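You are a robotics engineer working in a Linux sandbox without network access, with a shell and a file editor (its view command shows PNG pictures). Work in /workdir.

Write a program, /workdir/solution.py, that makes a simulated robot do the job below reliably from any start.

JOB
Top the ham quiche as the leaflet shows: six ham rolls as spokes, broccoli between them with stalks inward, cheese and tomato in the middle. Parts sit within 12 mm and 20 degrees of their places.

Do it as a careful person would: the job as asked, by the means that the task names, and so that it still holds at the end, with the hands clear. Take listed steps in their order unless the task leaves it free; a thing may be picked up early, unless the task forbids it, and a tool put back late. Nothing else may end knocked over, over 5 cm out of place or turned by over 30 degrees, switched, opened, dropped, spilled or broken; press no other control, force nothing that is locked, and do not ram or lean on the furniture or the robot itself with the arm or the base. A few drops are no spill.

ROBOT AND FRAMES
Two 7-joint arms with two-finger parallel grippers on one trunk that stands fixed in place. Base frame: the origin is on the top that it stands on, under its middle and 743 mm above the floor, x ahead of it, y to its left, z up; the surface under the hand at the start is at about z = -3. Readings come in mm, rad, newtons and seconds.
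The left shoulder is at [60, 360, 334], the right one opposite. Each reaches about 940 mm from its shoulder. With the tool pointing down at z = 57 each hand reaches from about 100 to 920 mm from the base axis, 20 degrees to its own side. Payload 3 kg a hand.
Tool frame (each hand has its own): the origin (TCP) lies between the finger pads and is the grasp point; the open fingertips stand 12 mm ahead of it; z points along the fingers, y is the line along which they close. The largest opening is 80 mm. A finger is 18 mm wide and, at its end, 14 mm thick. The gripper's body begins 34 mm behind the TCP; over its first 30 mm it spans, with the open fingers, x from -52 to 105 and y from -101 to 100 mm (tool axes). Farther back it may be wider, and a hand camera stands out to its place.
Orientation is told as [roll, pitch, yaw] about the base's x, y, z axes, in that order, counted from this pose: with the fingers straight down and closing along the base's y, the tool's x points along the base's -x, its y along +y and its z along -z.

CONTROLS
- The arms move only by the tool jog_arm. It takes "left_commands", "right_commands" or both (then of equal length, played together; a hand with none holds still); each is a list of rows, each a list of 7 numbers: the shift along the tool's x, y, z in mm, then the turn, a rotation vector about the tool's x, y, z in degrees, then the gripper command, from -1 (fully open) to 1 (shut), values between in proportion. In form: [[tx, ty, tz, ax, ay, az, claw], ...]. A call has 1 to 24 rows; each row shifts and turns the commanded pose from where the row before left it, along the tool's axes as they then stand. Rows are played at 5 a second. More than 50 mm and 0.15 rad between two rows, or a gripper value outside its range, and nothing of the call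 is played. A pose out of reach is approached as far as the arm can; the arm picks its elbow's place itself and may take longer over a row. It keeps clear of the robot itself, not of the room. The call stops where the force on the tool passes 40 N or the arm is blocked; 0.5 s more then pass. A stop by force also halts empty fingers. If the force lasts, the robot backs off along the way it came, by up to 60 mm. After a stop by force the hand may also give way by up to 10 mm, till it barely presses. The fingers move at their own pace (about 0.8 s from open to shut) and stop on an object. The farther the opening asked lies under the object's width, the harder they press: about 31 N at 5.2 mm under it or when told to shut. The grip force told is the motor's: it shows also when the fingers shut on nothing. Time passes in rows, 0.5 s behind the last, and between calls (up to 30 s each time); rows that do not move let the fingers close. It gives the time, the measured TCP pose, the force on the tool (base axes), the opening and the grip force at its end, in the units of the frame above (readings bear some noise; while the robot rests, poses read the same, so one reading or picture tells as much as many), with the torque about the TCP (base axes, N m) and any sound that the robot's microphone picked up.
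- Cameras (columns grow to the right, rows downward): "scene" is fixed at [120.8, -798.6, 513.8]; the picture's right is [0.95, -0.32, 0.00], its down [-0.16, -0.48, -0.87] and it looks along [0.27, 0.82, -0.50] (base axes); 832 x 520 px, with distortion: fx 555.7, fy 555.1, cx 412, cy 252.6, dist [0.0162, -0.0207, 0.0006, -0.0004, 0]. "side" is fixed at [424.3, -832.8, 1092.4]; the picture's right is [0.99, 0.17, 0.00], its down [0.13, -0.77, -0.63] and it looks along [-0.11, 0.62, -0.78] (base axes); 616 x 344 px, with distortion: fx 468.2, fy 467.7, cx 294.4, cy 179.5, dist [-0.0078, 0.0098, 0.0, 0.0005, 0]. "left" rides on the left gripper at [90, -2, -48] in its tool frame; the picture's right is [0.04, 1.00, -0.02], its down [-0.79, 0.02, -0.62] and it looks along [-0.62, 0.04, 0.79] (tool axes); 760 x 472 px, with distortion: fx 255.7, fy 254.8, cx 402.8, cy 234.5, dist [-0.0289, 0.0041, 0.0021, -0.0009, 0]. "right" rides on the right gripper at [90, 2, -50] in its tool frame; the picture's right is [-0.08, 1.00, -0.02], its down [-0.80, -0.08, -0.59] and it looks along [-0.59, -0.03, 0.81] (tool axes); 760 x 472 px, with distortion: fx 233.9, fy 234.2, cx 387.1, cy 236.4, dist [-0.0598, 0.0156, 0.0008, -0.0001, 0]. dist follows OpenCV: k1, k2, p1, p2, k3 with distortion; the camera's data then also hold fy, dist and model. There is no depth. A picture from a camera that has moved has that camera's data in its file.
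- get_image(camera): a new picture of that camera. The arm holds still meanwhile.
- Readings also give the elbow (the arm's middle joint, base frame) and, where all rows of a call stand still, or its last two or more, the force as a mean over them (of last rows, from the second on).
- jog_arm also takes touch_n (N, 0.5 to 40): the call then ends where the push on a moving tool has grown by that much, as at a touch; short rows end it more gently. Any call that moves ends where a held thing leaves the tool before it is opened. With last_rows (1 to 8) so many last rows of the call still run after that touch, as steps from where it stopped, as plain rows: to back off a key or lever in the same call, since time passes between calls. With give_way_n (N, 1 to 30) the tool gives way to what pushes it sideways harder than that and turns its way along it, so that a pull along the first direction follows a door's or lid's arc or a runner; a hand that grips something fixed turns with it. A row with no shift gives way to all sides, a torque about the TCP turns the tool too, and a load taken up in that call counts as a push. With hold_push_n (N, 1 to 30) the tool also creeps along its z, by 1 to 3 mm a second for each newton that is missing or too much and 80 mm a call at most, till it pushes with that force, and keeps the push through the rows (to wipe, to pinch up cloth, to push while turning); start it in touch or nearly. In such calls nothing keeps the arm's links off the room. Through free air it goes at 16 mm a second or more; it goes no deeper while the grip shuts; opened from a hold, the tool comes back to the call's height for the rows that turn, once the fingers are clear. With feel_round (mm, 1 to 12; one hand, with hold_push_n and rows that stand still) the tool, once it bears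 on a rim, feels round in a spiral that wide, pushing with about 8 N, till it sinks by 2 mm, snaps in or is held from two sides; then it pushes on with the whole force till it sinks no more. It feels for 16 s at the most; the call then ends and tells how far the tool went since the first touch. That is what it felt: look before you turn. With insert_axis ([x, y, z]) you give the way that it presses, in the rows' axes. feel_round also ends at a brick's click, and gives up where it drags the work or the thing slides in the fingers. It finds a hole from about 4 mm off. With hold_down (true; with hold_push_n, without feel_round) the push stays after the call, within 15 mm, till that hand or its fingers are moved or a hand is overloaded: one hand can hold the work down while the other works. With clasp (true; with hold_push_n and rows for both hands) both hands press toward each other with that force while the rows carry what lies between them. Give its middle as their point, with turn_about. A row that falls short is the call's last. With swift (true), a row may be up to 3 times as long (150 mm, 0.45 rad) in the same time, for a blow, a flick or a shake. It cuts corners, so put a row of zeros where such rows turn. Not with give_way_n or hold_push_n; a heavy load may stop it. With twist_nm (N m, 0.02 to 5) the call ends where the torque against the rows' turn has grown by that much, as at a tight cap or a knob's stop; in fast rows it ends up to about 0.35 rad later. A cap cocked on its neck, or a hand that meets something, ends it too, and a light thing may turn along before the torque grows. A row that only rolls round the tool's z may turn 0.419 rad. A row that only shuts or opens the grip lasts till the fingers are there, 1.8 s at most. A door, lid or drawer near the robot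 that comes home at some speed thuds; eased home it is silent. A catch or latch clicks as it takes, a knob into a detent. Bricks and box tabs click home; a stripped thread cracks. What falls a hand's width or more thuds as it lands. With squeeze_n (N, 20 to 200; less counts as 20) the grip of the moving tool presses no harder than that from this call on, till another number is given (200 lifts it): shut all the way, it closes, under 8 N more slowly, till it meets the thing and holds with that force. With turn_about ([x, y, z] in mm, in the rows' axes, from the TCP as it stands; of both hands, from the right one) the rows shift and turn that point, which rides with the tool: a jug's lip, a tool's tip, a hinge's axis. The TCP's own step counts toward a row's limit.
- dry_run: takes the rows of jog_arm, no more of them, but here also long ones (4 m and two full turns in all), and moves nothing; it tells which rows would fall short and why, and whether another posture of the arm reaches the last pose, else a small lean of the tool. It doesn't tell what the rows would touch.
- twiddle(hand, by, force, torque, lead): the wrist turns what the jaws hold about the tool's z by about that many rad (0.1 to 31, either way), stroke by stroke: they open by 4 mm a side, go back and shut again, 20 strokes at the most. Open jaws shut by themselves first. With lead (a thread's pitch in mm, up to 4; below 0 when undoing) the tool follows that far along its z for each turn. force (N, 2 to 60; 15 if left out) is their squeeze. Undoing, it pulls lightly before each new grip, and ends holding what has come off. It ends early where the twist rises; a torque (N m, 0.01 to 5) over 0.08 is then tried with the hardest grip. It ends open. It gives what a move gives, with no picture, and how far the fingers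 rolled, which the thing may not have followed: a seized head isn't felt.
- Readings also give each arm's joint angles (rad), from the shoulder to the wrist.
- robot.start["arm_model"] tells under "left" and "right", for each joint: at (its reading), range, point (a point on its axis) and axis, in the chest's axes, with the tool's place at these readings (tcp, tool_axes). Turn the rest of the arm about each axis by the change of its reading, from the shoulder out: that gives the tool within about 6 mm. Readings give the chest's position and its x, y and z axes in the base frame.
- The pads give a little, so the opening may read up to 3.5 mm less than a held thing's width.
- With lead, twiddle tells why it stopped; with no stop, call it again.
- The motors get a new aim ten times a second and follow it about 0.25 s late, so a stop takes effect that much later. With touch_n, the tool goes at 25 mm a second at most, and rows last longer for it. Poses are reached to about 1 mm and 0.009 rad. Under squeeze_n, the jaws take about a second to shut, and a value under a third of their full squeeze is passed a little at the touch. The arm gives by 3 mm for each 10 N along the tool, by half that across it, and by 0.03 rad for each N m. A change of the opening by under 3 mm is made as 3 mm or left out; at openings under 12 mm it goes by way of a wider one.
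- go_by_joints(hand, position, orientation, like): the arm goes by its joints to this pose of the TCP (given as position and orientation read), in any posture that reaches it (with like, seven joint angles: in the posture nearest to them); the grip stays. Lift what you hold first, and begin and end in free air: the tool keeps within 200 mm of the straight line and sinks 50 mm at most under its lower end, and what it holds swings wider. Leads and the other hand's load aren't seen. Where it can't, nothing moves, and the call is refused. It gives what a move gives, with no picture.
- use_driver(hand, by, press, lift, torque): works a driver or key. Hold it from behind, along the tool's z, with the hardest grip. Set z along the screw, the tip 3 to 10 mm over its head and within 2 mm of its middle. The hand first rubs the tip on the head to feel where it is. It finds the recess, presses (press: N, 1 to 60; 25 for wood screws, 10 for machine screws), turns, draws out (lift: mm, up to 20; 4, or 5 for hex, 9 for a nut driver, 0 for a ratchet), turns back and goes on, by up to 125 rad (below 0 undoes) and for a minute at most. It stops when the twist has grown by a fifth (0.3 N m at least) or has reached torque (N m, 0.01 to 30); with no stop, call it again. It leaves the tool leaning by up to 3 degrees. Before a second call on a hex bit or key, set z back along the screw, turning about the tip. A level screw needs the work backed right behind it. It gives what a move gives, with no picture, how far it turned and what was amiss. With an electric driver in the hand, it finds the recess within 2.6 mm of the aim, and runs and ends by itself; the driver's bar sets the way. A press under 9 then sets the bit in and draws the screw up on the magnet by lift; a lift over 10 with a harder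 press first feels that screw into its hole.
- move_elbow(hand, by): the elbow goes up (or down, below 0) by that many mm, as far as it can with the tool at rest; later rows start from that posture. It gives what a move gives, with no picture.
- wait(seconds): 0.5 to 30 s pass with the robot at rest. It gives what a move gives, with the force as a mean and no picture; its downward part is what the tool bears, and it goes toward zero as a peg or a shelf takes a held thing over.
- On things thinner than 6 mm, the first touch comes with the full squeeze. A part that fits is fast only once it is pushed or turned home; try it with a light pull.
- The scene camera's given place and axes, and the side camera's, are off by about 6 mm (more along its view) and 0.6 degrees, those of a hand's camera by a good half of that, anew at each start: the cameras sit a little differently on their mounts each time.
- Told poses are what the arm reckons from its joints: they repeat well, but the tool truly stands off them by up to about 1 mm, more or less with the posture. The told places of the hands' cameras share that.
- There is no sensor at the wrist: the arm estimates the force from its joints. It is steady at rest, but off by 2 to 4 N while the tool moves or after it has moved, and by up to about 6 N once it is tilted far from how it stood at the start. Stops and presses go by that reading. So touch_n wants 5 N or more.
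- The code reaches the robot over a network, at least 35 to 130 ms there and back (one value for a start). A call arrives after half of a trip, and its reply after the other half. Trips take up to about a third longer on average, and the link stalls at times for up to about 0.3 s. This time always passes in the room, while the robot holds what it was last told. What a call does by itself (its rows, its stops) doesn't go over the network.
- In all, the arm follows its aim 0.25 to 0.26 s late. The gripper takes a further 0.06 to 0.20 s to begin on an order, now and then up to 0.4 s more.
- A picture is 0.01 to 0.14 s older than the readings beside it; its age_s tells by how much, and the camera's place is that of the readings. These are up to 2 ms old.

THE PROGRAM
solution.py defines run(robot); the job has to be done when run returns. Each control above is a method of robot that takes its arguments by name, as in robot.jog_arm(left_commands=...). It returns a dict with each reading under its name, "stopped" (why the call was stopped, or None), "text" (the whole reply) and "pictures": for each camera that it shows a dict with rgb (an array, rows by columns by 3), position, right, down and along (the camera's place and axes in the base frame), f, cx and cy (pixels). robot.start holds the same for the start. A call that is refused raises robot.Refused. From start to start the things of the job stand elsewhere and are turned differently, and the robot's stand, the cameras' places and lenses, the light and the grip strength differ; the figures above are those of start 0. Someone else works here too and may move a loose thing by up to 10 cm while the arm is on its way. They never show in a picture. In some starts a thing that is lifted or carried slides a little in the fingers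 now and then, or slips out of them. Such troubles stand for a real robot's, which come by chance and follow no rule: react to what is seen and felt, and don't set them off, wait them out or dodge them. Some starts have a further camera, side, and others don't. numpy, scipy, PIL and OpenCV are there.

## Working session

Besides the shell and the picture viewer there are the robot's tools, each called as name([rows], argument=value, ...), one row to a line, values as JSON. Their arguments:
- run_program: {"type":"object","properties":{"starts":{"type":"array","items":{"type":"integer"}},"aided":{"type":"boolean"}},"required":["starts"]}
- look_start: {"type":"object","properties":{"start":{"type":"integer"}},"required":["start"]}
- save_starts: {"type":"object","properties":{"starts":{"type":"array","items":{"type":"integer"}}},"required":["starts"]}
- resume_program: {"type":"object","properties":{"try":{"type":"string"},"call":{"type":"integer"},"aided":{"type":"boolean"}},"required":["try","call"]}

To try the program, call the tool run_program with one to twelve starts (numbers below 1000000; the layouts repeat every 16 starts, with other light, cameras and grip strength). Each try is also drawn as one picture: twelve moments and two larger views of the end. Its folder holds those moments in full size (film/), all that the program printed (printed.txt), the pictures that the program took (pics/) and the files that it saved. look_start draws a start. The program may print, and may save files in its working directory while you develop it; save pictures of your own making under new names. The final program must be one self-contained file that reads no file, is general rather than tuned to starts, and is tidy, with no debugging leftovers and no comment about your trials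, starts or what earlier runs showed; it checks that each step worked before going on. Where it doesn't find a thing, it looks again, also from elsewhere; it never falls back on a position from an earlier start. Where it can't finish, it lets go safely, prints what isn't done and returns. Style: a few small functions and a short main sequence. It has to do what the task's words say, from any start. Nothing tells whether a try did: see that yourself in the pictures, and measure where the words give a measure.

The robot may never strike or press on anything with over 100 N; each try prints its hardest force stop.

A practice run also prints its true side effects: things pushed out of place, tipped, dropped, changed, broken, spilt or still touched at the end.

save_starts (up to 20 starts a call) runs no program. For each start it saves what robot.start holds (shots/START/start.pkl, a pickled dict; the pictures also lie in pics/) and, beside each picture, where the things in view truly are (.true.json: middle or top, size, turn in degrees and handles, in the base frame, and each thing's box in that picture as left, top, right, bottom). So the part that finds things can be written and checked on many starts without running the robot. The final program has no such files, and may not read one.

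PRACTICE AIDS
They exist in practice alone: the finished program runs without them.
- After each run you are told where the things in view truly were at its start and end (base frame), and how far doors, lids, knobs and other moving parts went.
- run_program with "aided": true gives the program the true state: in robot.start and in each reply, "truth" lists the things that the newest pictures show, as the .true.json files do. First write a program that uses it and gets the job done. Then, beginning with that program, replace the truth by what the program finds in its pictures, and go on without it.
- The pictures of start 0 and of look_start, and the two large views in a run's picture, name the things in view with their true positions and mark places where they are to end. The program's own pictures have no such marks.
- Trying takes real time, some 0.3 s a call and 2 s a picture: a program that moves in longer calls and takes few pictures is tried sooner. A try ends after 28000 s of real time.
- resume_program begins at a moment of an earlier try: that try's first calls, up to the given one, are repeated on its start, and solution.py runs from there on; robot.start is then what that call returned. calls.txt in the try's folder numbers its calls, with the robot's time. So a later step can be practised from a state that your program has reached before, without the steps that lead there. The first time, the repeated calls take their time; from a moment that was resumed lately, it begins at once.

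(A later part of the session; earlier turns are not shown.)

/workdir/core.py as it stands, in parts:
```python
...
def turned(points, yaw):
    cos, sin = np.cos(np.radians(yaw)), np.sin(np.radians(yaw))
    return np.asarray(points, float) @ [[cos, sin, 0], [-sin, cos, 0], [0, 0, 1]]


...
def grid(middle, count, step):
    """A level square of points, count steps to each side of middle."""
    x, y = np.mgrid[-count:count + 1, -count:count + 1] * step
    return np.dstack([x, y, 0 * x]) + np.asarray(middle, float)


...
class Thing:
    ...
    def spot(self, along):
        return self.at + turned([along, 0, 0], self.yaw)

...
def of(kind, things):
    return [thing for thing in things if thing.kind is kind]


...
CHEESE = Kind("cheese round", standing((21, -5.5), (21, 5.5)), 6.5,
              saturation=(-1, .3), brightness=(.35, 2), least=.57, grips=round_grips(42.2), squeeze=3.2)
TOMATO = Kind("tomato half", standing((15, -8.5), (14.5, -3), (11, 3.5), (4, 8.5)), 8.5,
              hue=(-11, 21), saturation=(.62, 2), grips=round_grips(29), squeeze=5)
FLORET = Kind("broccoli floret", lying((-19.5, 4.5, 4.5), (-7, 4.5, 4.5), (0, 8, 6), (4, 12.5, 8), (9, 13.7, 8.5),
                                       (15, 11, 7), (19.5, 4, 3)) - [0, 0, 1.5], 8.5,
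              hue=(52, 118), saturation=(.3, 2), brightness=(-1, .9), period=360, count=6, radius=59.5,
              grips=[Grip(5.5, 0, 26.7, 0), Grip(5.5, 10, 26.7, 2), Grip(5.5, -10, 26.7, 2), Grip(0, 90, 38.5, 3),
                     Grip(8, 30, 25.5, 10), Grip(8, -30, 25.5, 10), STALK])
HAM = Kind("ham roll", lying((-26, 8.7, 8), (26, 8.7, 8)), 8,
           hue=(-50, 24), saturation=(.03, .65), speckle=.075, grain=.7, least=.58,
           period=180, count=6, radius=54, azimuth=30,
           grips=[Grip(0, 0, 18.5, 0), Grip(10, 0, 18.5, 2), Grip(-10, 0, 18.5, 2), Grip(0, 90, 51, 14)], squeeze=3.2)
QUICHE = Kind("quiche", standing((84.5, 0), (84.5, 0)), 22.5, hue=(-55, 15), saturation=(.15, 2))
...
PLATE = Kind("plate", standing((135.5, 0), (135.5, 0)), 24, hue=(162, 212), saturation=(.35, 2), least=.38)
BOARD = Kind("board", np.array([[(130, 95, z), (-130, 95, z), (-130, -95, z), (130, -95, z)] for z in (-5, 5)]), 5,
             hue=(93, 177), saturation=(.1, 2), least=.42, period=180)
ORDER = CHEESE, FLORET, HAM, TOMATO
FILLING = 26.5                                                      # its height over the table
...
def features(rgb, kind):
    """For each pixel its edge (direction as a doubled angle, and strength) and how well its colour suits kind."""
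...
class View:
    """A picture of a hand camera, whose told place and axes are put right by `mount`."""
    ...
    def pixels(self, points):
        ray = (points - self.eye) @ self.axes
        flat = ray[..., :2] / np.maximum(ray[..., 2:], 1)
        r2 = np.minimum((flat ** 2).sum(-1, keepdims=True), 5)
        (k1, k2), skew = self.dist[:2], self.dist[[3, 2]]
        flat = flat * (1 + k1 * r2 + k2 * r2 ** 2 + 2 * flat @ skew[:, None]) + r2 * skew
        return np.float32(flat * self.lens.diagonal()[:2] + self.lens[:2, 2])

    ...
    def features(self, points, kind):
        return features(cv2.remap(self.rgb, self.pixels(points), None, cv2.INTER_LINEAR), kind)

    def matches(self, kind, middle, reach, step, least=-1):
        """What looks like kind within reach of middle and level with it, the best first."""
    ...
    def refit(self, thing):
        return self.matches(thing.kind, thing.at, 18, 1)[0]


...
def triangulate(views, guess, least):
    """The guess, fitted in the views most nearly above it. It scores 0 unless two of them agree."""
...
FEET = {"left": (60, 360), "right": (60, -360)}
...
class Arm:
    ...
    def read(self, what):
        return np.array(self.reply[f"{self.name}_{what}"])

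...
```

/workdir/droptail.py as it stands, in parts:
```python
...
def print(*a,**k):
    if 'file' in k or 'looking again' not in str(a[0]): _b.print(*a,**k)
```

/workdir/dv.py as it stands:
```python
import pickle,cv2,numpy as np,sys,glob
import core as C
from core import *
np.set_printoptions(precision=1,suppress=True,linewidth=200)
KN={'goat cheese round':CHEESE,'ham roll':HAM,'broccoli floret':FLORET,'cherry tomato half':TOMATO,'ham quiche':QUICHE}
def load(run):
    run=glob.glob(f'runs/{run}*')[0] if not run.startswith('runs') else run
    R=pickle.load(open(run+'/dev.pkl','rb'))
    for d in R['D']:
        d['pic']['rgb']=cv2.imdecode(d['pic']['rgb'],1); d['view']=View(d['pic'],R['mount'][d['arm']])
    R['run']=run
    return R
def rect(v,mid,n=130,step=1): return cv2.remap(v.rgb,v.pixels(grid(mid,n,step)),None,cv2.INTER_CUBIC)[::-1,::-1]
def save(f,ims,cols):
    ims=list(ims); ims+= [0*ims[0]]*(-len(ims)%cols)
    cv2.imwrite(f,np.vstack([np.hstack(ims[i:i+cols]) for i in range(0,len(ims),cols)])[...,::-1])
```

View /workdir/a.png

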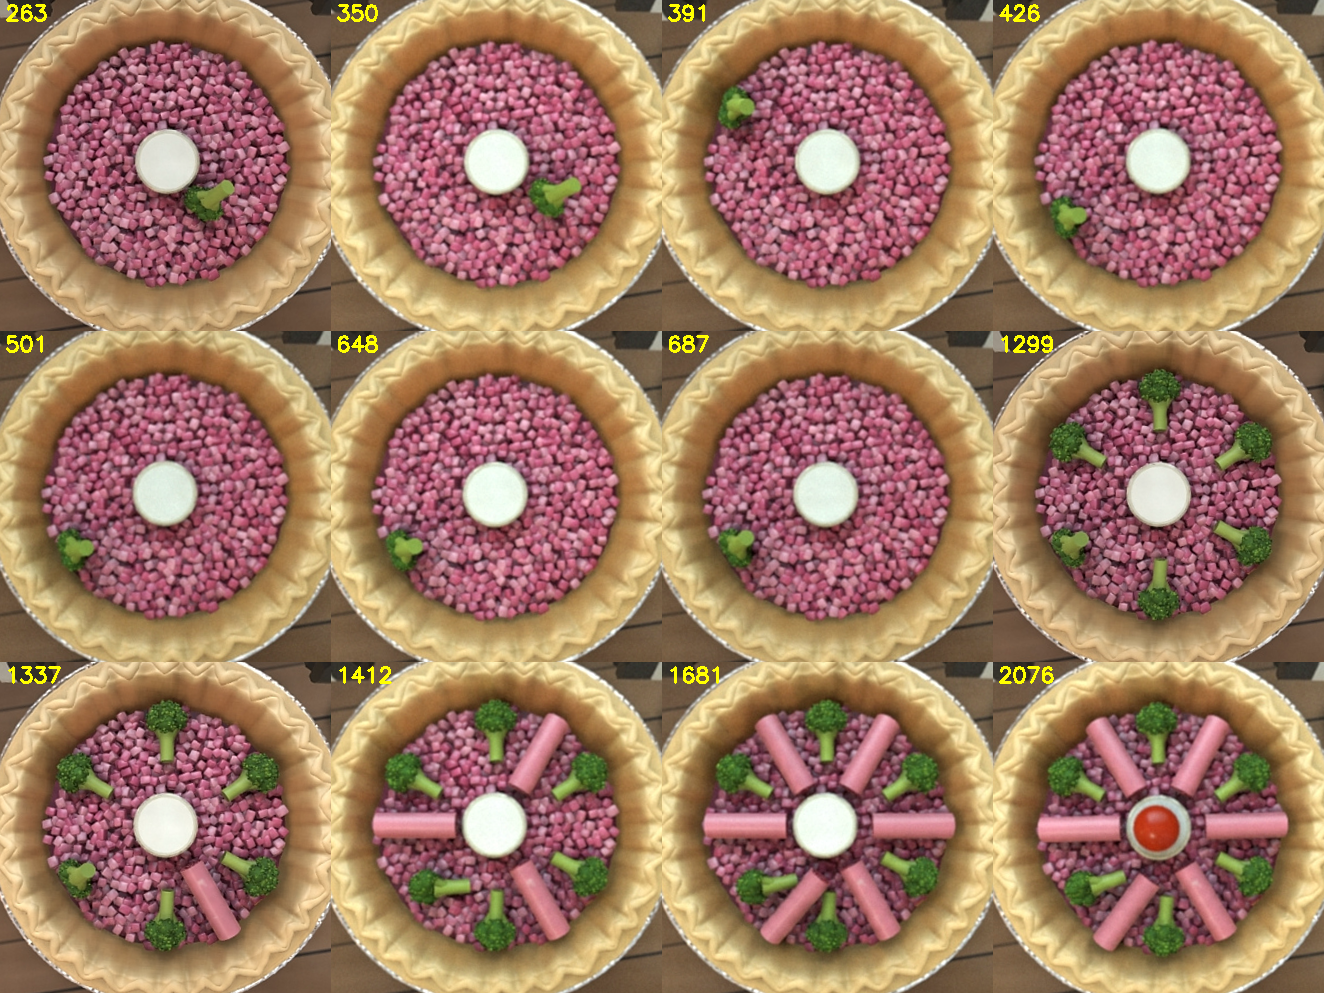

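```bash
cd /workdir && python3 - <<'EOF'
import glob,re,numpy as np
for key in ('laid','loose'):
    A=[];low={}
    for r in sorted(glob.glob('runs/04[18]_*')+glob.glob('runs/05[29]_*')+glob.glob('runs/061_*')+glob.glob('runs/04[56]_*')):
        for l in open(r+'/log.txt'):
            if l[6:].startswith(key):
                for m in re.finditer(r' b([^ (]*)\((0\.\d+)\)',l):
                    s=float(m[2]); A.append(s)
                    if s<.645: low.setdefault(r[5:],[]).append((int(l[:5]),m[1],s))
    print(key,len(A),np.percentile(A,[1,2,5,10,50,90]))
    for r,v in low.items(): print(' ',r,len(v),min(v,key=lambda e:e[2]),v[-1])
EOF
```

```text
laid 7236 [0.55 0.61 0.64 0.66 0.72 0.76]
  041_start208 28 (934, '180:3.7,1.6,-1', 0.59) (1227, '180:2.2,1.1,1', 0.62)
  041_start211 1 (1462, '0:4.6,-0.2,1', 0.64) (1462, '0:4.6,-0.2,1', 0.64)
  041_start218 5 (755, '60:-1.7,0.4,-3', 0.61) (853, '60:-1.4,0.4,-4', 0.64)
  041_start219 15 (703, '240:2.7,0.5,-1', 0.63) (1000, '240:3.2,0.7,-1', 0.64)
  045_start209 5 (1435, '0:3.4,3.5,3', 0.51) (1792, '0:3.3,4.0,5', 0.61)
  045_start211 21 (1109, '240:-13.5,-23.0,-99', 0.51) (1739, '180:-19.1,15.3,-6', 0.51)
  045_start213 15 (1209, '300:-18.1,-18.9,100', 0.51) (2299, '240:-21.6,2.0,165', 0.54)
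  045_start218 9 (2010, '120:2.3,-1.3,-1', 0.61) (2010, '120:2.3,-1.3,-1', 0.61)
  046_start208 11 (2551, '255:2.6,-4.3,-7', 0.51) (2866, '135:2.4,-3.4,0', 0.62)
  046_start210 1 (2708, '300:3.6,0.4,4', 0.63) (2708, '300:3.6,0.4,4', 0.63)
  046_start211 5 (1417, '60:7.8,-6.5,-9', 0.63) (2286, '60:4.1,-6.3,1', 0.64)
  046_start217 1 (2482, '300:0.8,0.4,-1', 0.48) (2482, '300:0.8,0.4,-1', 0.48)
  048_start222 20 (394, '120:5.3,-0.5,0', 0.62) (860, '0:5.6,-0.6,2', 0.63)
  048_start227 1 (318, '60:3.4,0.1,-1', 0.64) (318, '60:3.4,0.1,-1', 0.64)
  048_start229 1 (999, '120:1.5,4.0,-2', 0.64) (999, '120:1.5,4.0,-2', 0.64)
  048_start231 2 (336, '60:0.8,-0.4,1', 0.64) (378, '120:6.0,0.6,2', 0.64)
  048_start235 85 (718, '0:5.9,-1.9,-1', 0.48) (991, '0:5.7,-1.6,-2', 0.53)
  052_start240 43 (694, '180:4.1,-1.2,-1', 0.55) (1314, '180:6.4,-0.9,-1', 0.63)
  052_start245 1 (1150, '0:2.6,0.2,-1', 0.63) (1150, '0:2.6,0.2,-1', 0.63)
  052_start253 15 (628, '240:3.3,-2.2,-2', 0.6) (910, '240:3.4,-2.8,-3', 0.63)
  052_start254 1 (925, '120:4.3,-0.4,2', 0.63) (925, '120:4.3,-0.4,2', 0.63)
  052_start263 12 (604, '120:1.9,3.3,3', 0.6) (952, '120:2.3,3.4,3', 0.61)
  059_start261 1 (1101, '60:-1.2,2.6,2', 0.64) (1101, '60:-1.2,2.6,2', 0.64)
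  059_start265 9 (873, '120:3.6,-0.5,1', 0.62) (912, '0:4.3,-2.3,0', 0.64)
  059_start266 1 (743, '120:75.2,-33.1,-175', 0.58) (743, '120:75.2,-33.1,-175', 0.58)
  059_start267 14 (802, '0:0.6,0.8,2', 0.57) (916, '0:0.9,0.9,2', 0.6)
  059_start270 10 (1150, '120:1.1,0.0,0', 0.6) (1150, '120:1.1,0.1,1', 0.61)
  059_start282 2 (741, '120:75.2,-33.8,-173', 0.63) (741, '120:75.2,-33.8,-173', 0.63)
  061_start296 21 (501, '120:14.9,6.5,-117', 0.47) (1371, '120:1.4,0.4,-8', 0.5)
  061_start298 1 (736, '120:73.9,-33.5,-174', 0.61) (736, '120:73.9,-33.5,-174', 0.61)
  061_start308 27 (594, '120:2.8,1.0,-1', 0.6) (1159, '300:1.9,-1.2,-2', 0.64)
loose 742 [0.5641 0.6    0.63   0.65   0.73   0.8   ]
  041_start208 2 (534, '[310.9,189.2,6.9]332', 0.56) (636, '[310.7,189.7,5.6]329', 0.56)
  041_start210 1 (416, '[262.8,214.5,10.9]211', 0.64) (416, '[262.8,214.5,10.9]211', 0.64)
  041_start211 1 (127, '[189.1,167.3,2.5]287', 0.62) (127, '[189.1,167.3,2.5]287', 0.62)
  041_start212 1 (127, '[286.8,344.1,6.9]104', 0.61) (127, '[286.8,344.1,6.9]104', 0.61)
  041_start217 1 (126, '[390.3,443.5,11.5]60', 0.62) (126, '[390.3,443.5,11.5]60', 0.62)
  045_start211 1 (128, '[190.1,168.3,2.6]286', 0.63) (128, '[190.1,168.3,2.6]286', 0.63)
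  045_start216 1 (125, '[163.8,246.4,7.6]69', 0.63) (125, '[163.8,246.4,7.6]69', 0.63)
  045_start218 1 (337, '[230.5,240.3,9.2]115', 0.63) (337, '[230.5,240.3,9.2]115', 0.63)
  046_start210 4 (369, '[491.1,51.6,7.1]209', 0.55) (782, '[493.0,52.0,7.1]208', 0.56)
  046_start211 3 (126, '[189.2,167.4,2.4]287', 0.62) (808, '[189.6,167.3,2.4]286', 0.64)
  046_start214 3 (805, '[337.3,183.2,0.3]267', 0.6) (935, '[337.3,183.1,0.3]269', 0.61)
  046_start217 2 (126, '[390.4,443.6,11.4]61', 0.61) (363, '[390.3,443.4,11.4]60', 0.62)
  048_start221 1 (128, '[280.7,333.3,12.5]130', 0.64) (128, '[280.7,333.3,12.5]130', 0.64)
  048_start222 2 (130, '[266.7,347.9,2.5]235', 0.56) (130, '[266.7,347.9,2.5]235', 0.56)
  048_start223 1 (133, '[308.6,479.6,11.6]220', 0.64) (133, '[308.6,479.6,11.6]220', 0.64)
  048_start229 1 (128, '[336.5,362.5,7.5]191', 0.64) (128, '[336.5,362.5,7.5]191', 0.64)
  048_start235 7 (129, '[298.1,457.7,9.6]229', 0.53) (522, '[328.3,505.3,9.6]238', 0.58)
  052_start240 2 (128, '[218.4,446.2,5.5]322', 0.6) (519, '[218.7,445.8,5.5]321', 0.61)
  052_start242 2 (130, '[278.7,235.9,11.7]85', 0.64) (130, '[315.3,132.4,11.7]16', 0.64)
  052_start244 1 (128, '[286.8,344.1,7.3]104', 0.63) (128, '[286.8,344.1,7.3]104', 0.63)
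  052_start245 2 (128, '[336.0,363.2,7.7]192', 0.6) (128, '[336.0,363.2,7.7]192', 0.6)
  052_start248 2 (132, '[163.6,246.9,7.5]68', 0.64) (132, '[273.3,195.3,11.1]204', 0.64)
  052_start250 4 (126, '[215.7,241.5,9.1]74', 0.6) (250, '[215.7,241.5,9.1]73', 0.61)
  052_start253 1 (134, '[280.7,333.8,12.1]129', 0.64) (134, '[280.7,333.8,12.1]129', 0.64)
  052_start254 1 (138, '[268.1,348.2,2.6]237', 0.6) (138, '[268.1,348.2,2.6]237', 0.6)
  059_start257 1 (133, '[407.9,410.0,4.5]73', 0.63) (133, '[407.9,410.0,4.5]73', 0.63)
  059_start260 1 (124, '[287.0,343.6,7.1]104', 0.63) (124, '[287.0,343.6,7.1]104', 0.63)
  059_start261 1 (129, '[336.3,362.8,7.6]190', 0.63) (129, '[336.3,362.8,7.6]190', 0.63)
  059_start264 3 (125, '[164.0,246.4,6.9]70', 0.61) (393, '[164.1,246.4,7.4]68', 0.63)
  059_start266 3 (327, '[232.3,240.6,9.3]124', 0.57) (327, '[232.3,240.6,9.3]124', 0.57)
  059_start267 2 (132, '[297.2,458.3,9.8]229', 0.62) (288, '[280.2,516.6,9.8]209', 0.64)
  059_start270 1 (131, '[267.3,347.1,2.9]233', 0.61) (131, '[267.3,347.1,2.9]233', 0.61)
  061_start293 1 (127, '[336.1,362.8,7.7]190', 0.64) (127, '[336.1,362.8,7.7]190', 0.64)
  061_start296 4 (122, '[164.1,245.8,7.1]72', 0.62) (854, '[164.3,246.0,7.1]71', 0.63)
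  061_start299 1 (133, '[298.2,458.1,9.2]227', 0.64) (133, '[298.2,458.1,9.2]227', 0.64)
  061_start308 1 (677, '[329.2,253.0,7.2]180', 0.62) (677, '[329.2,253.0,7.2]180', 0.62)
```

```bash
cd /workdir && cat > u1.py <<'EOF'
from dv import *
def up(t):
    s=FLORET.shape@Rotation.from_euler('y',t,degrees=True).as_matrix().T
    return replace(FLORET,shape=s,level=-s[...,2].min())
U={t:up(t) for t in (30,45,60,75)}
print({t:round(u.level,1) for t,u in U.items()})
for run,ts in (('061_start296',(263,350,391,426,501,648,687,1299,1412)),('048_start235',(718,)),('052_start240',(694,))):
  R=load('runs/'+run); sn=R['snaps'][min(R['snaps'])]; mid=np.array([a for n,a,y,q in sn['dishes'] if n=='quiche'][0])
  for t in ts:
    d=min((d for d in R['D'] if d['tag']=='inspect'),key=lambda d:abs(d['clock']-t)); v=d['view']
    z=R['table']+FILLING
    for p in v.matches(FLORET,[*mid[:2],z+8.5],100,1,.42):
        p=v.refit(p); o=[]
        for k,u in U.items():
            q=v.refit(Thing(u,np.array([*p.at[:2],z+u.level]))); o.append('%d: %.2f %s %.0f'%(k,q.score,(q.at-p.at)[:2].round(),q.yaw))
        print(run[-3:],t,p.at[:2].round(),round(p.yaw),'%.2f'%p.score,' | '.join(o))
EOF
python3 u1.py 2>&1 | cut -c1-200 | tail -40; python3 - <<'EOF'
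from dv import *
ims=[]
for run,t in (('048_start235',718),('052_start240',694),('059_start267',802),('061_start293',900)):
    R=load('runs/'+run); sn=R['snaps'][min(R['snaps'])]; mid=np.array([a for n,a,y,q in sn['dishes'] if n=='quiche'][0])
    d=min((d for d in R['D'] if d['tag']=='inspect'),key=lambda d:abs(d['clock']-t))
    im=np.ascontiguousarray(rect(d['view'],[*mid[:2],R['table']+35],100,1)); f=features(im,FLORET)
    ims+=[cv2.resize(x,None,fx=1.6,fy=1.6) for x in (im,np.uint8(np.dstack([f[...,3]]*3)*255),np.uint8(np.dstack([f[...,2]]*3)*255))]
save('a.png',[ims[3*j+i] for i in range(3) for j in range(4)],4)
EOF
```

```text
{30: np.float64(14.9), 45: np.float64(17.0), 60: np.float64(19.1), 75: np.float64(20.0)}
296 263 [ 318. -136.] 123 0.57 30: 0.56 [-0.  2.] 130 | 45: 0.63 [-1.  4.] 137 | 60: 0.64 [-1.  5.] 142 | 75: 0.56 [-4.  7.] 317
296 350 [ 322. -145.] 117 0.60 30: 0.60 [-0.  2.] 121 | 45: 0.67 [-1.  4.] 125 | 60: 0.74 [-1.  5.] 128 | 75: 0.64 [-4.  9.] 307
296 391 [377. -48.] 88 0.52 30: 0.58 [-2. -0.] 77 | 45: 0.64 [-2.  1.] 72 | 60: 0.64 [-2.  2.] 71 | 75: 0.63 [-1.  4.] 60
296 426 [297. -44.] 14 0.49 30: 0.54 [ 9. -4.] 104 | 45: 0.62 [ 9. -3.] 106 | 60: 0.60 [ 8. -2.] 102 | 75: 0.57 [ 7. -0.] 101
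296 501 [297. -43.] 2 0.47 30: 0.54 [ 8. -6.] 104 | 45: 0.62 [ 8. -4.] 106 | 60: 0.59 [ 7. -3.] 99 | 75: 0.57 [ 7. -1.] 97
296 648 [305. -48.] 108 0.51 30: 0.54 [-0.  1.] 106 | 45: 0.62 [-1.  2.] 106 | 60: 0.62 [-1.  3.] 103 | 75: 0.59 [-1.  4.] 97
296 687 [309. -51.] 114 0.51 30: 0.55 [0. 2.] 125 | 45: 0.61 [-1.  4.] 131 | 60: 0.62 [-2.  4.] 128 | 75: 0.59 [-3.  6.] 128
296 1299 [ 371. -161.] 304 0.76 30: 0.65 [ 0. -0.] 303 | 45: 0.61 [ 1. -2.] 307 | 60: 0.62 [ 3. -3.] 299 | 75: 0.63 [ 4. -5.] 298
296 1299 [ 310. -160.] 241 0.73 30: 0.64 [-0.  0.] 242 | 45: 0.58 [-1. -2.] 242 | 60: 0.60 [-2. -4.] 212 | 75: 0.58 [-3. -5.] 231
296 1299 [ 403. -105.] 2 0.72 30: 0.66 [1. 0.] 0 | 45: 0.62 [2. 0.] -1 | 60: 0.63 [4. 0.] 1 | 75: 0.63 [6. 0.] -1
296 1299 [372. -51.] 60 0.71 30: 0.64 [-0. -0.] 60 | 45: 0.59 [1. 2.] 59 | 60: 0.58 [3. 5.] 97 | 75: 0.56 [3. 5.] 59
296 1299 [ 277. -104.] 178 0.71 30: 0.65 [0. 0.] 179 | 45: 0.60 [-2.  0.] 180 | 60: 0.60 [-4. -0.] 166 | 75: 0.59 [-6.  0.] 169
296 1299 [308. -53.] 112 0.52 30: 0.55 [0. 2.] 121 | 45: 0.57 [-1.  4.] 121 | 60: 0.61 [-1.  4.] 127 | 75: 0.58 [1. 6.] 172
296 1412 [ 310. -159.] 240 0.76 30: 0.69 [-0. -0.] 241 | 45: 0.61 [-1. -2.] 240 | 60: 0.60 [-4. -5.] 284 | 75: 0.61 [-3. -6.] 234
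296 1412 [ 372. -160.] 305 0.76 30: 0.67 [ 0. -0.] 305 | 45: 0.60 [ 1. -2.] 305 | 60: 0.63 [ 4. -4.] 278 | 75: 0.63 [ 4. -5.] 295
296 1412 [ 404. -103.] 2 0.74 30: 0.68 [ 1. -0.] 3 | 45: 0.63 [ 3. -0.] 4 | 60: 0.65 [ 4. -0.] 4 | 75: 0.65 [ 6. -0.] 2
296 1412 [372. -49.] 60 0.74 30: 0.63 [-0.  0.] 59 | 45: 0.58 [1. 2.] 56 | 60: 0.59 [2. 6.] 23 | 75: 0.58 [3. 6.] 57
296 1412 [ 277. -104.] 178 0.74 30: 0.67 [ 0. -0.] 177 | 45: 0.63 [-2. -0.] 175 | 60: 0.61 [-5. -1.] 159 | 75: 0.61 [-6.  0.] 173
296 1412 [299. -66.] 92 0.71 30: 0.62 [1. 2.] 98 | 45: 0.58 [1. 3.] 103 | 60: 0.53 [2. 5.] 170 | 75: 0.58 [1. 5.] 186
235 718 [365. 198.] 58 0.60 30: 0.54 [0. 0.] 59 | 45: 0.53 [1. 2.] 58 | 60: 0.54 [2. 4.] 51 | 75: 0.56 [3. 5.] 60
235 718 [300. 198.] 121 0.59 30: 0.56 [-1.  0.] 121 | 45: 0.56 [-2.  2.] 118 | 60: 0.58 [-2.  4.] 131 | 75: 0.61 [-3.  5.] 120
235 718 [300.  88.] 240 0.54 30: 0.56 [-0. -0.] 240 | 45: 0.52 [-2. -2.] 243 | 60: 0.58 [-4. -4.] 259 | 75: 0.57 [-2. -6.] 227
235 718 [361.  90.] 301 0.55 30: 0.49 [ 0. -1.] 303 | 45: 0.48 [ 1. -3.] 303 | 60: 0.54 [ 5. -4.] 275 | 75: 0.52 [ 5. -5.] 279
235 718 [270. 142.] 176 0.51 30: 0.50 [-2. -2.] 160 | 45: 0.53 [-3. -1.] 164 | 60: 0.56 [-5. -1.] 153 | 75: 0.57 [-7. -0.] 157
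235 718 [397. 141.] -1 0.49 30: 0.50 [-2. -0.] -0 | 45: 0.48 [ 1. -2.] 14 | 60: 0.57 [3. 1.] 335 | 75: 0.54 [ 5. -2.] 21
240 694 [287. -15.] 239 0.71 30: 0.64 [-0. -0.] 240 | 45: 0.60 [-1. -2.] 242 | 60: 0.61 [-3. -4.] 255 | 75: 0.60 [-4. -5.] 250
240 694 [386.  39.] 355 0.67 30: 0.59 [ 1. -0.] 356 | 45: 0.56 [ 3. -1.] 7 | 60: 0.59 [ 4. -1.] 7 | 75: 0.59 [ 6. -1.] 5
240 694 [354.  93.] 59 0.63 30: 0.58 [0. 0.] 58 | 45: 0.57 [1. 2.] 57 | 60: 0.57 [2. 6.] 33 | 75: 0.56 [3. 7.] 27
240 694 [285.  91.] 122 0.61 30: 0.58 [ 0. -0.] 123 | 45: 0.55 [-1.  2.] 121 | 60: 0.56 [-3.  4.] 93 | 75: 0.56 [-3.  5.] 126
240 694 [256.  39.] 179 0.56 30: 0.53 [ 1. -0.] 180 | 45: 0.49 [-2.  0.] 183 | 60: 0.56 [-5.  2.] 207 | 75: 0.54 [-6.  1.] 198
```

View /workdir/a.png

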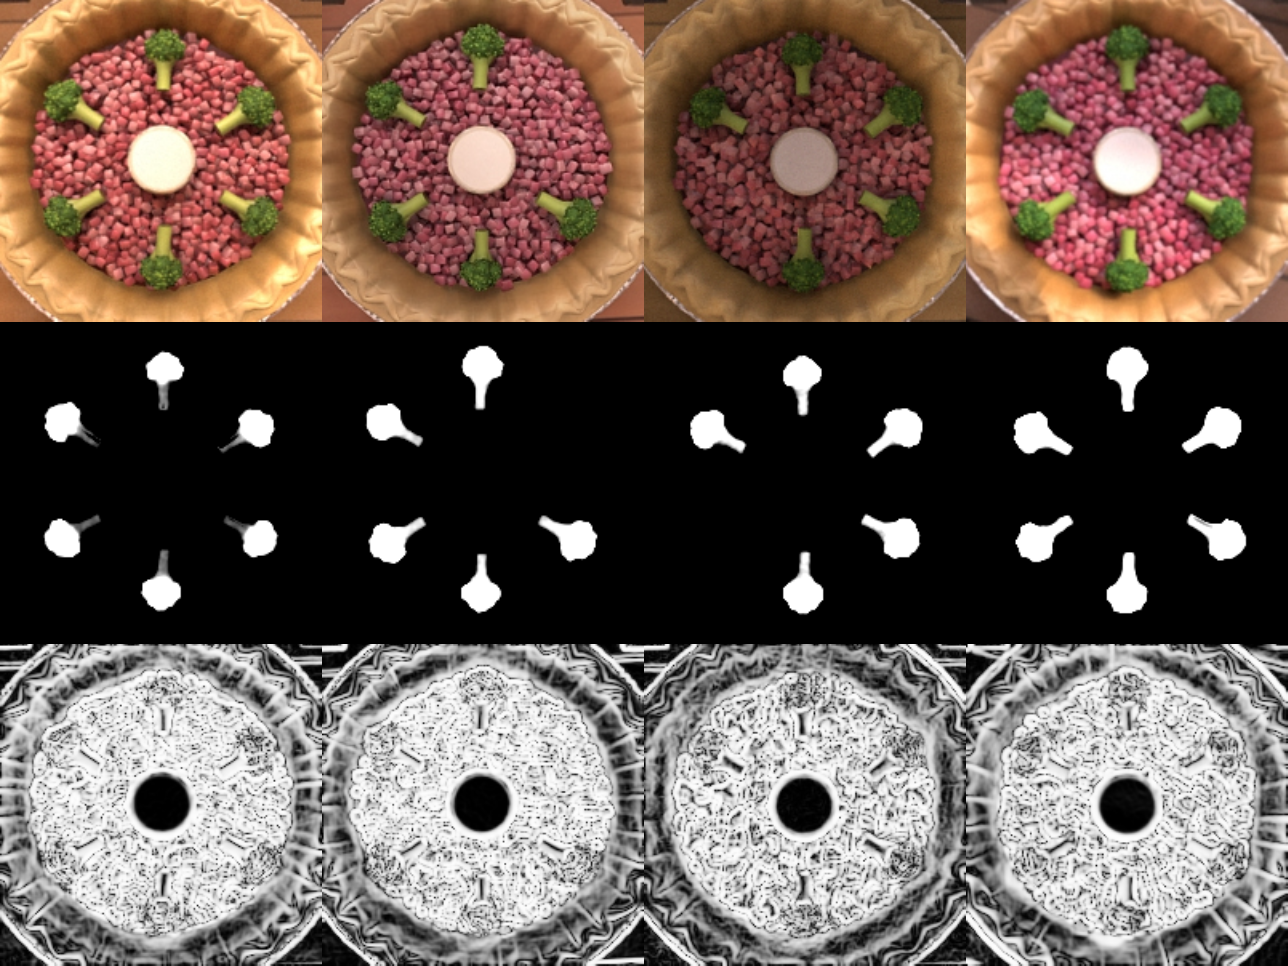

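```bash
cd /workdir && python3 - <<'EOF'
from dv import *
ims=[]
for run,t in (('048_start235',718),('052_start240',694),('059_start267',802),('061_start293',900)):
    R=load('runs/'+run)
    d=min((d for d in R['D'] if d['tag']=='inspect'),key=lambda d:abs(d['clock']-t))
    ims+=[cv2.resize(d['view'].rgb,None,fx=.75,fy=.75,interpolation=cv2.INTER_AREA)]
save('a.png',ims,2)
EOF
```

```text
(no output)
```

View /workdir/a.png

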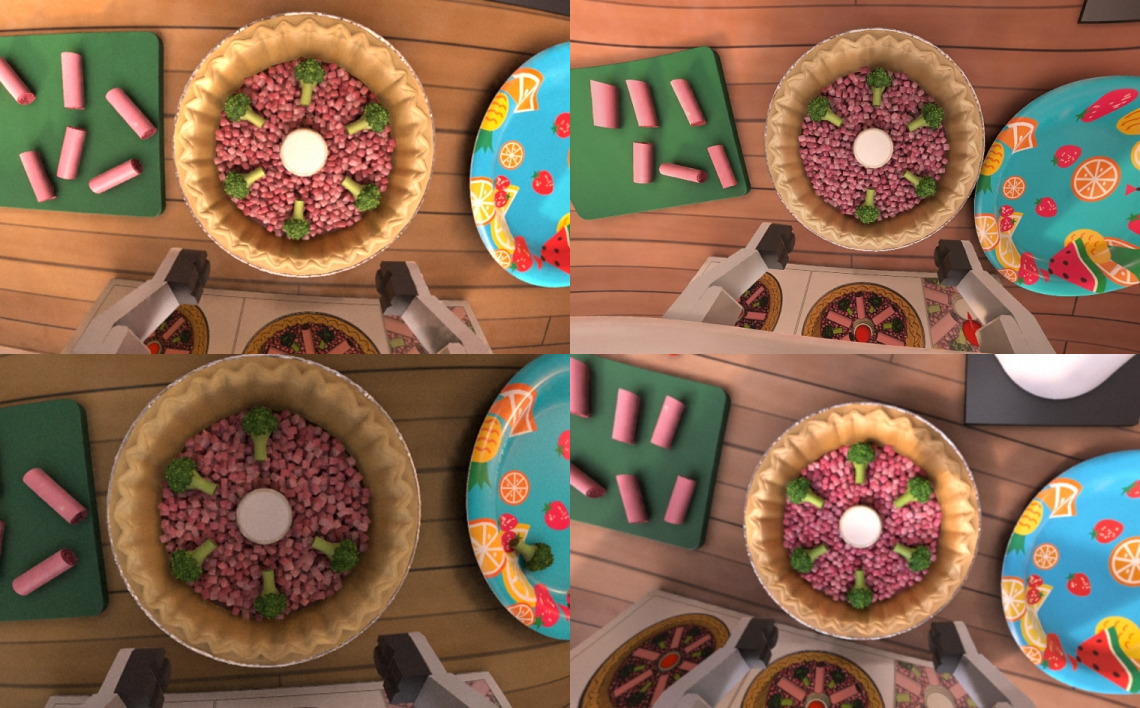

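```bash
cd /workdir && cat > col.py <<'EOF'
from dv import *
K={k.name:k for k in ORDER+(QUICHE,PLATE,BOARD)}
out={}
def samp(v,pts): return cv2.remap(v.rgb,v.pixels(np.array(pts,float).reshape(-1,1,3)),None,cv2.INTER_LINEAR).reshape(-1,3).astype(float)
for run in sorted(glob.glob('runs/04[18]_*')+glob.glob('runs/05[29]_*')+glob.glob('runs/06[1-9]_*')):
    R=pickle.load(open(run+'/dev.pkl','rb'))
    if 'snaps' not in R: continue
    S=R['snaps']; last=S[max(S)]; f=lambda L:[Thing(K[n],np.array(a),y,q) for n,a,y,q in L]
    laid=f(last['laid']); D={d.kind:d for d in f(last['dishes'])}; mid=D[QUICHE].at; T=R['table']
    for arm in FEET:
        ds=[d for d in R['D'] if d['tag']=='inspect' and d['arm']==arm]
        if not ds: continue
        d=ds[-1]; d['pic']['rgb']=cv2.imdecode(d['pic']['rgb'],1); v=View(d['pic'],R['mount'][arm])
        def there(k,least):
            return [q for q in (v.refit(p) for p in of(k,laid)) if q.score>least]
        fl=there(FLORET,.42); ch=there(CHEESE,.4); hm=there(HAM,.4); o={}
        if not fl: continue
        o['stalk']=samp(v,[p.spot(a) for p in fl for a in (-15,-12,-9)]); o['crown']=samp(v,[grid(p.spot(9),2,2) for p in fl])
        o['crust']=samp(v,[[*(mid+turned([r,0,0],a))[:2],T+46] for a in range(0,360,5) for r in (100,104)])
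        o['fill']=samp(v,[[*(mid+turned([r,0,0],a))[:2],T+26] for a in range(15,360,30) for r in (48,51,54,57)])
        if ch: o['cheese']=samp(v,[ch[0].at+turned([18,0,6],a) for a in range(0,360,20)])
        if hm: o['ham']=samp(v,[p.spot(a) for p in hm for a in (-15,0,15)])
        t=v.refit(Thing(TOMATO,np.array([*mid[:2],T+48])))
        if t.score>.6: o['tomato']=samp(v,grid(t.at,2,3))
        out[run[5:8]+run[-3:]+arm[0]]={k:np.median(x,0) for k,x in o.items()}
pickle.dump(out,open('col.pkl','wb'))
EOF
python3 col.py; cat > col2.py <<'EOF'
import pickle,numpy as np,cv2
np.set_printoptions(precision=2,suppress=True,linewidth=200)
O=pickle.load(open('col.pkl','rb')); print(len(O))
def hsv(x):
    h=cv2.cvtColor(np.float32(x).reshape(-1,1,3)/255,cv2.COLOR_RGB2HSV)[:,0]; h[:,0]=(h[:,0]+120)%360-120; return h
for ref in (None,'crust','fill'):
  print('ref',ref)
  if ref: m=np.exp(np.mean([np.log(o[ref]) for o in O.values()],0)); print(m)
  for k in ('stalk','crown','crust','fill','cheese','ham','tomato'):
    H=hsv([o[k]*(m/o[ref] if ref else 1) for o in O.values() if k in o])
    print(' %-7s'%k,len(H),*['%s %.2f±%.2f [%.2f %.2f]'%(n,H[:,i].mean(),H[:,i].std(),H[:,i].min(),H[:,i].max()) for i,n in enumerate('HSV')])
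EOF
python3 col2.py
```

```text
106
ref None
 stalk   106 H 71.17±6.71 [51.16 85.66] S 0.51±0.06 [0.35 0.65] V 0.66±0.10 [0.44 0.98]
 crown   106 H 89.94±5.55 [72.61 102.86] S 0.62±0.07 [0.48 0.77] V 0.37±0.06 [0.23 0.56]
 crust   106 H 36.37±6.22 [23.25 54.26] S 0.40±0.07 [0.17 0.54] V 0.79±0.09 [0.60 0.99]
 fill    106 H -8.75±8.26 [-30.75 8.12] S 0.47±0.05 [0.34 0.58] V 0.42±0.08 [0.28 0.65]
 cheese  106 H 41.87±40.39 [-55.38 217.50] S 0.15±0.08 [0.01 0.36] V 0.75±0.12 [0.48 1.00]
 ham     100 H -6.52±6.93 [-23.77 7.53] S 0.37±0.05 [0.25 0.48] V 0.80±0.10 [0.58 1.00]
 tomato  50 H 6.31±5.59 [-6.43 15.53] S 0.80±0.06 [0.69 0.98] V 0.78±0.10 [0.57 1.00]
ref crust
[200.19 168.16 119.89]
 stalk   106 H 70.99±5.34 [54.77 81.53] S 0.51±0.05 [0.42 0.62] V 0.66±0.06 [0.54 0.84]
 crown   106 H 89.73±4.44 [77.39 98.57] S 0.62±0.06 [0.51 0.75] V 0.36±0.03 [0.30 0.48]
 crust   106 H 36.07±0.00 [36.07 36.07] S 0.40±0.00 [0.40 0.40] V 0.79±0.00 [0.79 0.79]
 fill    106 H -8.37±6.09 [-22.09 5.12] S 0.47±0.03 [0.38 0.55] V 0.41±0.06 [0.31 0.60]
 cheese  106 H 26.83±30.91 [-76.53 99.96] S 0.15±0.07 [0.02 0.37] V 0.75±0.11 [0.50 1.02]
 ham     100 H -6.41±9.79 [-35.02 8.57] S 0.38±0.03 [0.31 0.45] V 0.80±0.08 [0.65 0.97]
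 tomato  50 H 6.31±5.78 [-9.18 15.63] S 0.81±0.06 [0.68 0.98] V 0.76±0.08 [0.60 0.92]
ref fill
[104.01  55.42  62.22]
 stalk   106 H 70.47±8.18 [46.50 88.55] S 0.51±0.07 [0.35 0.68] V 0.66±0.10 [0.39 0.94]
 crown   106 H 89.60±5.41 [76.79 103.96] S 0.62±0.07 [0.44 0.79] V 0.37±0.06 [0.22 0.55]
 crust   106 H 36.15±7.85 [19.03 57.50] S 0.40±0.05 [0.26 0.49] V 0.79±0.10 [0.53 1.03]
 fill    106 H -8.40±0.00 [-8.40 -8.40] S 0.47±0.00 [0.47 0.47] V 0.41±0.00 [0.41 0.41]
 cheese  106 H 30.39±48.58 [-104.07 201.88] S 0.16±0.08 [0.02 0.36] V 0.76±0.13 [0.48 1.19]
 ham     100 H -6.37±11.99 [-33.45 18.02] S 0.38±0.05 [0.25 0.48] V 0.82±0.12 [0.59 1.18]
 tomato  50 H 6.40±5.58 [-5.81 16.55] S 0.80±0.06 [0.67 0.97] V 0.81±0.10 [0.59 0.99]
```

```bash
cd /workdir && python3 - <<'EOF'
import glob,re,pickle,numpy as np,cv2
S={}
for r in sorted(glob.glob('runs/04[18]_*')+glob.glob('runs/05[29]_*')+glob.glob('runs/061_*')):
    L=[l for l in open(r+'/log.txt') if l[6:].startswith('loose')][:2]
    for k in 'qpBcbht':
        v=[float(m) for l in L for m in re.findall(r' %s\[[^(]*\((\d\.\d+)\)'%k,l)]
        S.setdefault(k,[]).append((min(v,default=0),r[-3:]))
    L=[l for l in open(r+'/log.txt') if l[6:].startswith('laid')]
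    for k in 'cbht':
        v=[float(m) for l in L for m in re.findall(r' %s-?\d+:-?\d\.\d,[^(]*\((\d\.\d+)\)'%k,l)]
        S.setdefault('laid '+k,[]).append((min(v,default=9),r[-3:]))
for k,v in S.items(): print(k,sorted(v)[:7],'median',np.median([a for a,b in v]))
exec(open('col2.py').read().split('for ref')[0])
H={k:hsv([o[k] for o in O.values()])[:,0] for k in('stalk','crown','crust')}
for a,b in (('stalk','crown'),('stalk','crust'),('crown','crust')): d=H[a]-H[b]; print(a,b,d.mean().round(1),d.std().round(1),d.min().round(),d.max().round())
print(sorted((round(float(hsv(o['cheese'])[0,1]),2),k) for k,o in O.items())[-8:])
EOF
```

```text
q [(0.63, '223'), (0.65, '217'), (0.66, '242'), (0.66, '270'), (0.67, '221'), (0.67, '225'), (0.68, '220')] median 0.71
p [(0.63, '210'), (0.63, '268'), (0.64, '208'), (0.64, '259'), (0.64, '266'), (0.65, '209'), (0.65, '217')] median 0.67
B [(0.67, '268'), (0.68, '296'), (0.69, '232'), (0.69, '253'), (0.69, '257'), (0.7, '220'), (0.7, '264')] median 0.74
c [(0.73, '257'), (0.74, '235'), (0.78, '208'), (0.78, '222'), (0.79, '225'), (0.79, '229'), (0.79, '253')] median 0.86
b [(0.53, '235'), (0.56, '222'), (0.59, '266'), (0.6, '240'), (0.6, '245'), (0.6, '250'), (0.6, '254')] median 0.65
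h [(0.6, '244'), (0.74, '248'), (0.74, '268'), (0.77, '257'), (0.78, '225'), (0.78, '254'), (0.78, '261')] median 0.82
t [(0.53, '223'), (0.54, '213'), (0.54, '229'), (0.56, '242'), (0.58, '219'), (0.59, '240'), (0.6, '231')] median 0.705
laid c [(0.51, '263'), (0.52, '213'), (0.52, '225'), (0.52, '253'), (0.52, '292'), (0.53, '219'), (0.53, '228')] median 0.57
laid b [(0.48, '235'), (0.49, '296'), (0.55, '240'), (0.57, '267'), (0.59, '208'), (0.6, '253'), (0.6, '263')] median 0.655
laid h [(0.35, '211'), (0.4, '213'), (0.41, '218'), (0.42, '216'), (0.42, '263'), (0.43, '257'), (0.44, '214')] median 0.51
laid t [(0.71, '264'), (0.72, '215'), (0.73, '293'), (0.74, '229'), (0.75, '257'), (0.75, '271'), (0.76, '245')] median 0.83
106
stalk crown -18.8 2.3 -23.0 -13.0
stalk crust 34.8 6.1 15.0 48.0
crown crust 53.6 6.5 33.0 70.0
[(0.29, '048229l'), (0.29, '059261l'), (0.3, '041219r'), (0.3, '059268r'), (0.32, '059270r'), (0.34, '048225r'), (0.35, '059282l'), (0.36, '061292r')]
```

```bash
cd /workdir && python3 - <<'EOF'
import glob,re,pickle,numpy as np,cv2
S={}
for r in sorted(glob.glob('runs/04[18]_*')+glob.glob('runs/05[29]_*')+glob.glob('runs/061_*')):
    L=[l for l in open(r+'/log.txt') if l[6:].startswith('MOVE')]
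    for k in 'cbht':
        v=[(float(s),p) for l in L for p,s in re.findall(r' %s(\[[^]]*\])[^(]*\((\d\.\d+)\)'%k,l) if float(p[1:-1].split(',')[2])<25]
        if v: S.setdefault(k,[]).append((*min(v),r[-3:]))
for k,v in S.items(): print(k,*sorted(v)[:6],'median',np.median([a[0] for a in v]))
EOF
```

```text
c (0.73, '[247.2,-301.9,8.5]', '257') (0.74, '[373.5,-206.2,13.6]', '235') (0.78, '[365.4,-374.6,-1.0]', '222') (0.78, '[370.3,-354.2,13.6]', '208') (0.79, '[247.6,-302.7,8.5]', '225') (0.79, '[263.8,-536.4,10.6]', '263') median 0.86
b (0.53, '[298.1,457.7,9.6]', '235') (0.56, '[266.7,347.9,2.5]', '222') (0.57, '[232.3,240.6,9.3]', '266') (0.6, '[268.1,348.2,2.6]', '254') (0.6, '[336.0,363.2,7.7]', '245') (0.61, '[218.7,445.8,5.5]', '240') median 0.65
h (0.55, '[418.2,-147.8,24.5]', '211') (0.74, '[321.8,-389.7,16.6]', '248') (0.74, '[408.7,-406.3,17.3]', '268') (0.77, '[273.2,-244.3,10.0]', '257') (0.78, '[128.0,-164.5,13.1]', '261') (0.78, '[318.9,-131.6,10.0]', '225') median 0.83
t (0.57, '[193.3,-373.4,5.5]', '240') (0.62, '[223.4,-420.8,7.8]', '268') (0.65, '[154.0,-265.9,-1.5]', '222') (0.66, '[165.3,-210.3,10.5]', '257') (0.7, '[232.4,-375.2,-1.5]', '227') (0.71, '[211.4,-455.9,2.5]', '215') median 0.78
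```

```bash
cd /workdir && cat > hu.py <<'EOF'
from dv import *
K={k.name:k for k in ORDER+(QUICHE,PLATE,BOARD)}; f=lambda L:[Thing(K[n],np.array(a),y,q) for n,a,y,q in L]
VB=[dict(),dict(hue=(48,118)),dict(hue=(45,118)),dict(hue=(48,118),brightness=(-1,.97)),dict(hue=(48,126))]
VT=[dict(),dict(hue=(-14,18)),dict(hue=(-14,24)),dict(saturation=(.66,2)),dict(saturation=(.58,2))]
out={}
runs=sorted(glob.glob('runs/04[18]_*')+glob.glob('runs/05[29]_*')+glob.glob('runs/06[1-9]_*'))[int(sys.argv[1])::2]
for run in runs:
    R=load(run)
    if 'snaps' not in R: continue
    S=R['snaps']; first,last=S[min(S)],S[max(S)]; t0=min(d['clock'] for d in R['D'] if d['tag']=='inspect')
    V={a:[d['view'] for d in R['D'] if d['tag']=='survey' and d['arm']==a and d['clock']<t0] for a in FEET}
    o={}
    for kind,VV in ((FLORET,VB),(TOMATO,VT)):
        o[kind.name[0]]=np.array([[triangulate(V['left' if p.at[1]>0 else 'right'],replace(p,kind=replace(kind,**v)),.3).score for v in VV] for p in of(kind,f(first['loose']))])
    v0=[d['view'] for d in R['D'] if d['tag']=='inspect'][-1]
    o['l']=np.array([[v0.refit(replace(p,kind=replace(FLORET,**v))).score for v in VB] for p in of(FLORET,f(last['laid']))])
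    out[run[-3:]]=o
pickle.dump(out,open('hu%s.pkl'%sys.argv[1],'wb'))
EOF
(OMP_NUM_THREADS=1 python3 hu.py 0 & OMP_NUM_THREADS=1 python3 hu.py 1; wait) 2>&1 | tail -3; python3 - <<'EOF'
import pickle,numpy as np
O={**pickle.load(open('/workdir/hu0.pkl','rb')),**pickle.load(open('/workdir/hu1.pkl','rb'))}
for k in 'blt':
    for j in range(5):
        v=sorted((round(float(o[k][:,j].min()),2),r) for r,o in O.items() if len(o[k])); print(k,j,*v[:8],'mean %.3f'%np.mean([a for a,b in v]))
EOF
```

```text
b 0 (0.53, '235') (0.57, '222') (0.6, '245') (0.6, '250') (0.6, '254') (0.6, '266') (0.61, '212') (0.61, '240') mean 0.650
b 1 (0.56, '235') (0.59, '220') (0.59, '250') (0.6, '222') (0.6, '245') (0.6, '266') (0.61, '211') (0.61, '248') mean 0.652
b 2 (0.55, '220') (0.56, '248') (0.57, '235') (0.59, '250') (0.59, '266') (0.59, '271') (0.6, '211') (0.61, '245') mean 0.648
b 3 (0.57, '235') (0.59, '220') (0.59, '250') (0.6, '222') (0.6, '245') (0.6, '266') (0.61, '211') (0.61, '248') mean 0.652
b 4 (0.56, '235') (0.59, '220') (0.6, '222') (0.6, '250') (0.6, '266') (0.61, '245') (0.61, '248') (0.62, '211') mean 0.655
l 0 (0.53, '235') (0.6, '267') (0.61, '208') (0.61, '270') (0.63, '219') (0.63, '240') (0.63, '265') (0.63, '308') mean 0.679
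l 1 (0.55, '235') (0.61, '267') (0.62, '208') (0.64, '253') (0.64, '265') (0.64, '270') (0.65, '219') (0.65, '240') mean 0.689
l 2 (0.55, '235') (0.62, '267') (0.63, '208') (0.64, '253') (0.65, '240') (0.65, '265') (0.65, '270') (0.65, '308') mean 0.693
l 3 (0.55, '235') (0.61, '267') (0.62, '208') (0.64, '265') (0.64, '270') (0.65, '219') (0.65, '240') (0.65, '253') mean 0.690
l 4 (0.55, '235') (0.61, '267') (0.62, '208') (0.64, '253') (0.64, '265') (0.64, '270') (0.65, '219') (0.65, '240') mean 0.689
t 0 (0.59, '240') (0.64, '268') (0.65, '250') (0.65, '257') (0.67, '222') (0.7, '227') (0.72, '215') (0.72, '245') mean 0.788
t 1 (0.59, '240') (0.63, '220') (0.64, '268') (0.65, '250') (0.65, '257') (0.67, '213') (0.67, '222') (0.71, '227') mean 0.777
t 2 (0.59, '240') (0.64, '268') (0.65, '250') (0.65, '257') (0.67, '222') (0.7, '227') (0.72, '215') (0.72, '229') mean 0.787
t 3 (0.53, '240') (0.53, '250') (0.59, '222') (0.6, '257') (0.65, '215') (0.68, '264') (0.69, '244') (0.7, '227') mean 0.764
t 4 (0.57, '240') (0.57, '268') (0.66, '227') (0.71, '257') (0.72, '222') (0.72, '250') (0.74, '215') (0.74, '220') mean 0.797
```

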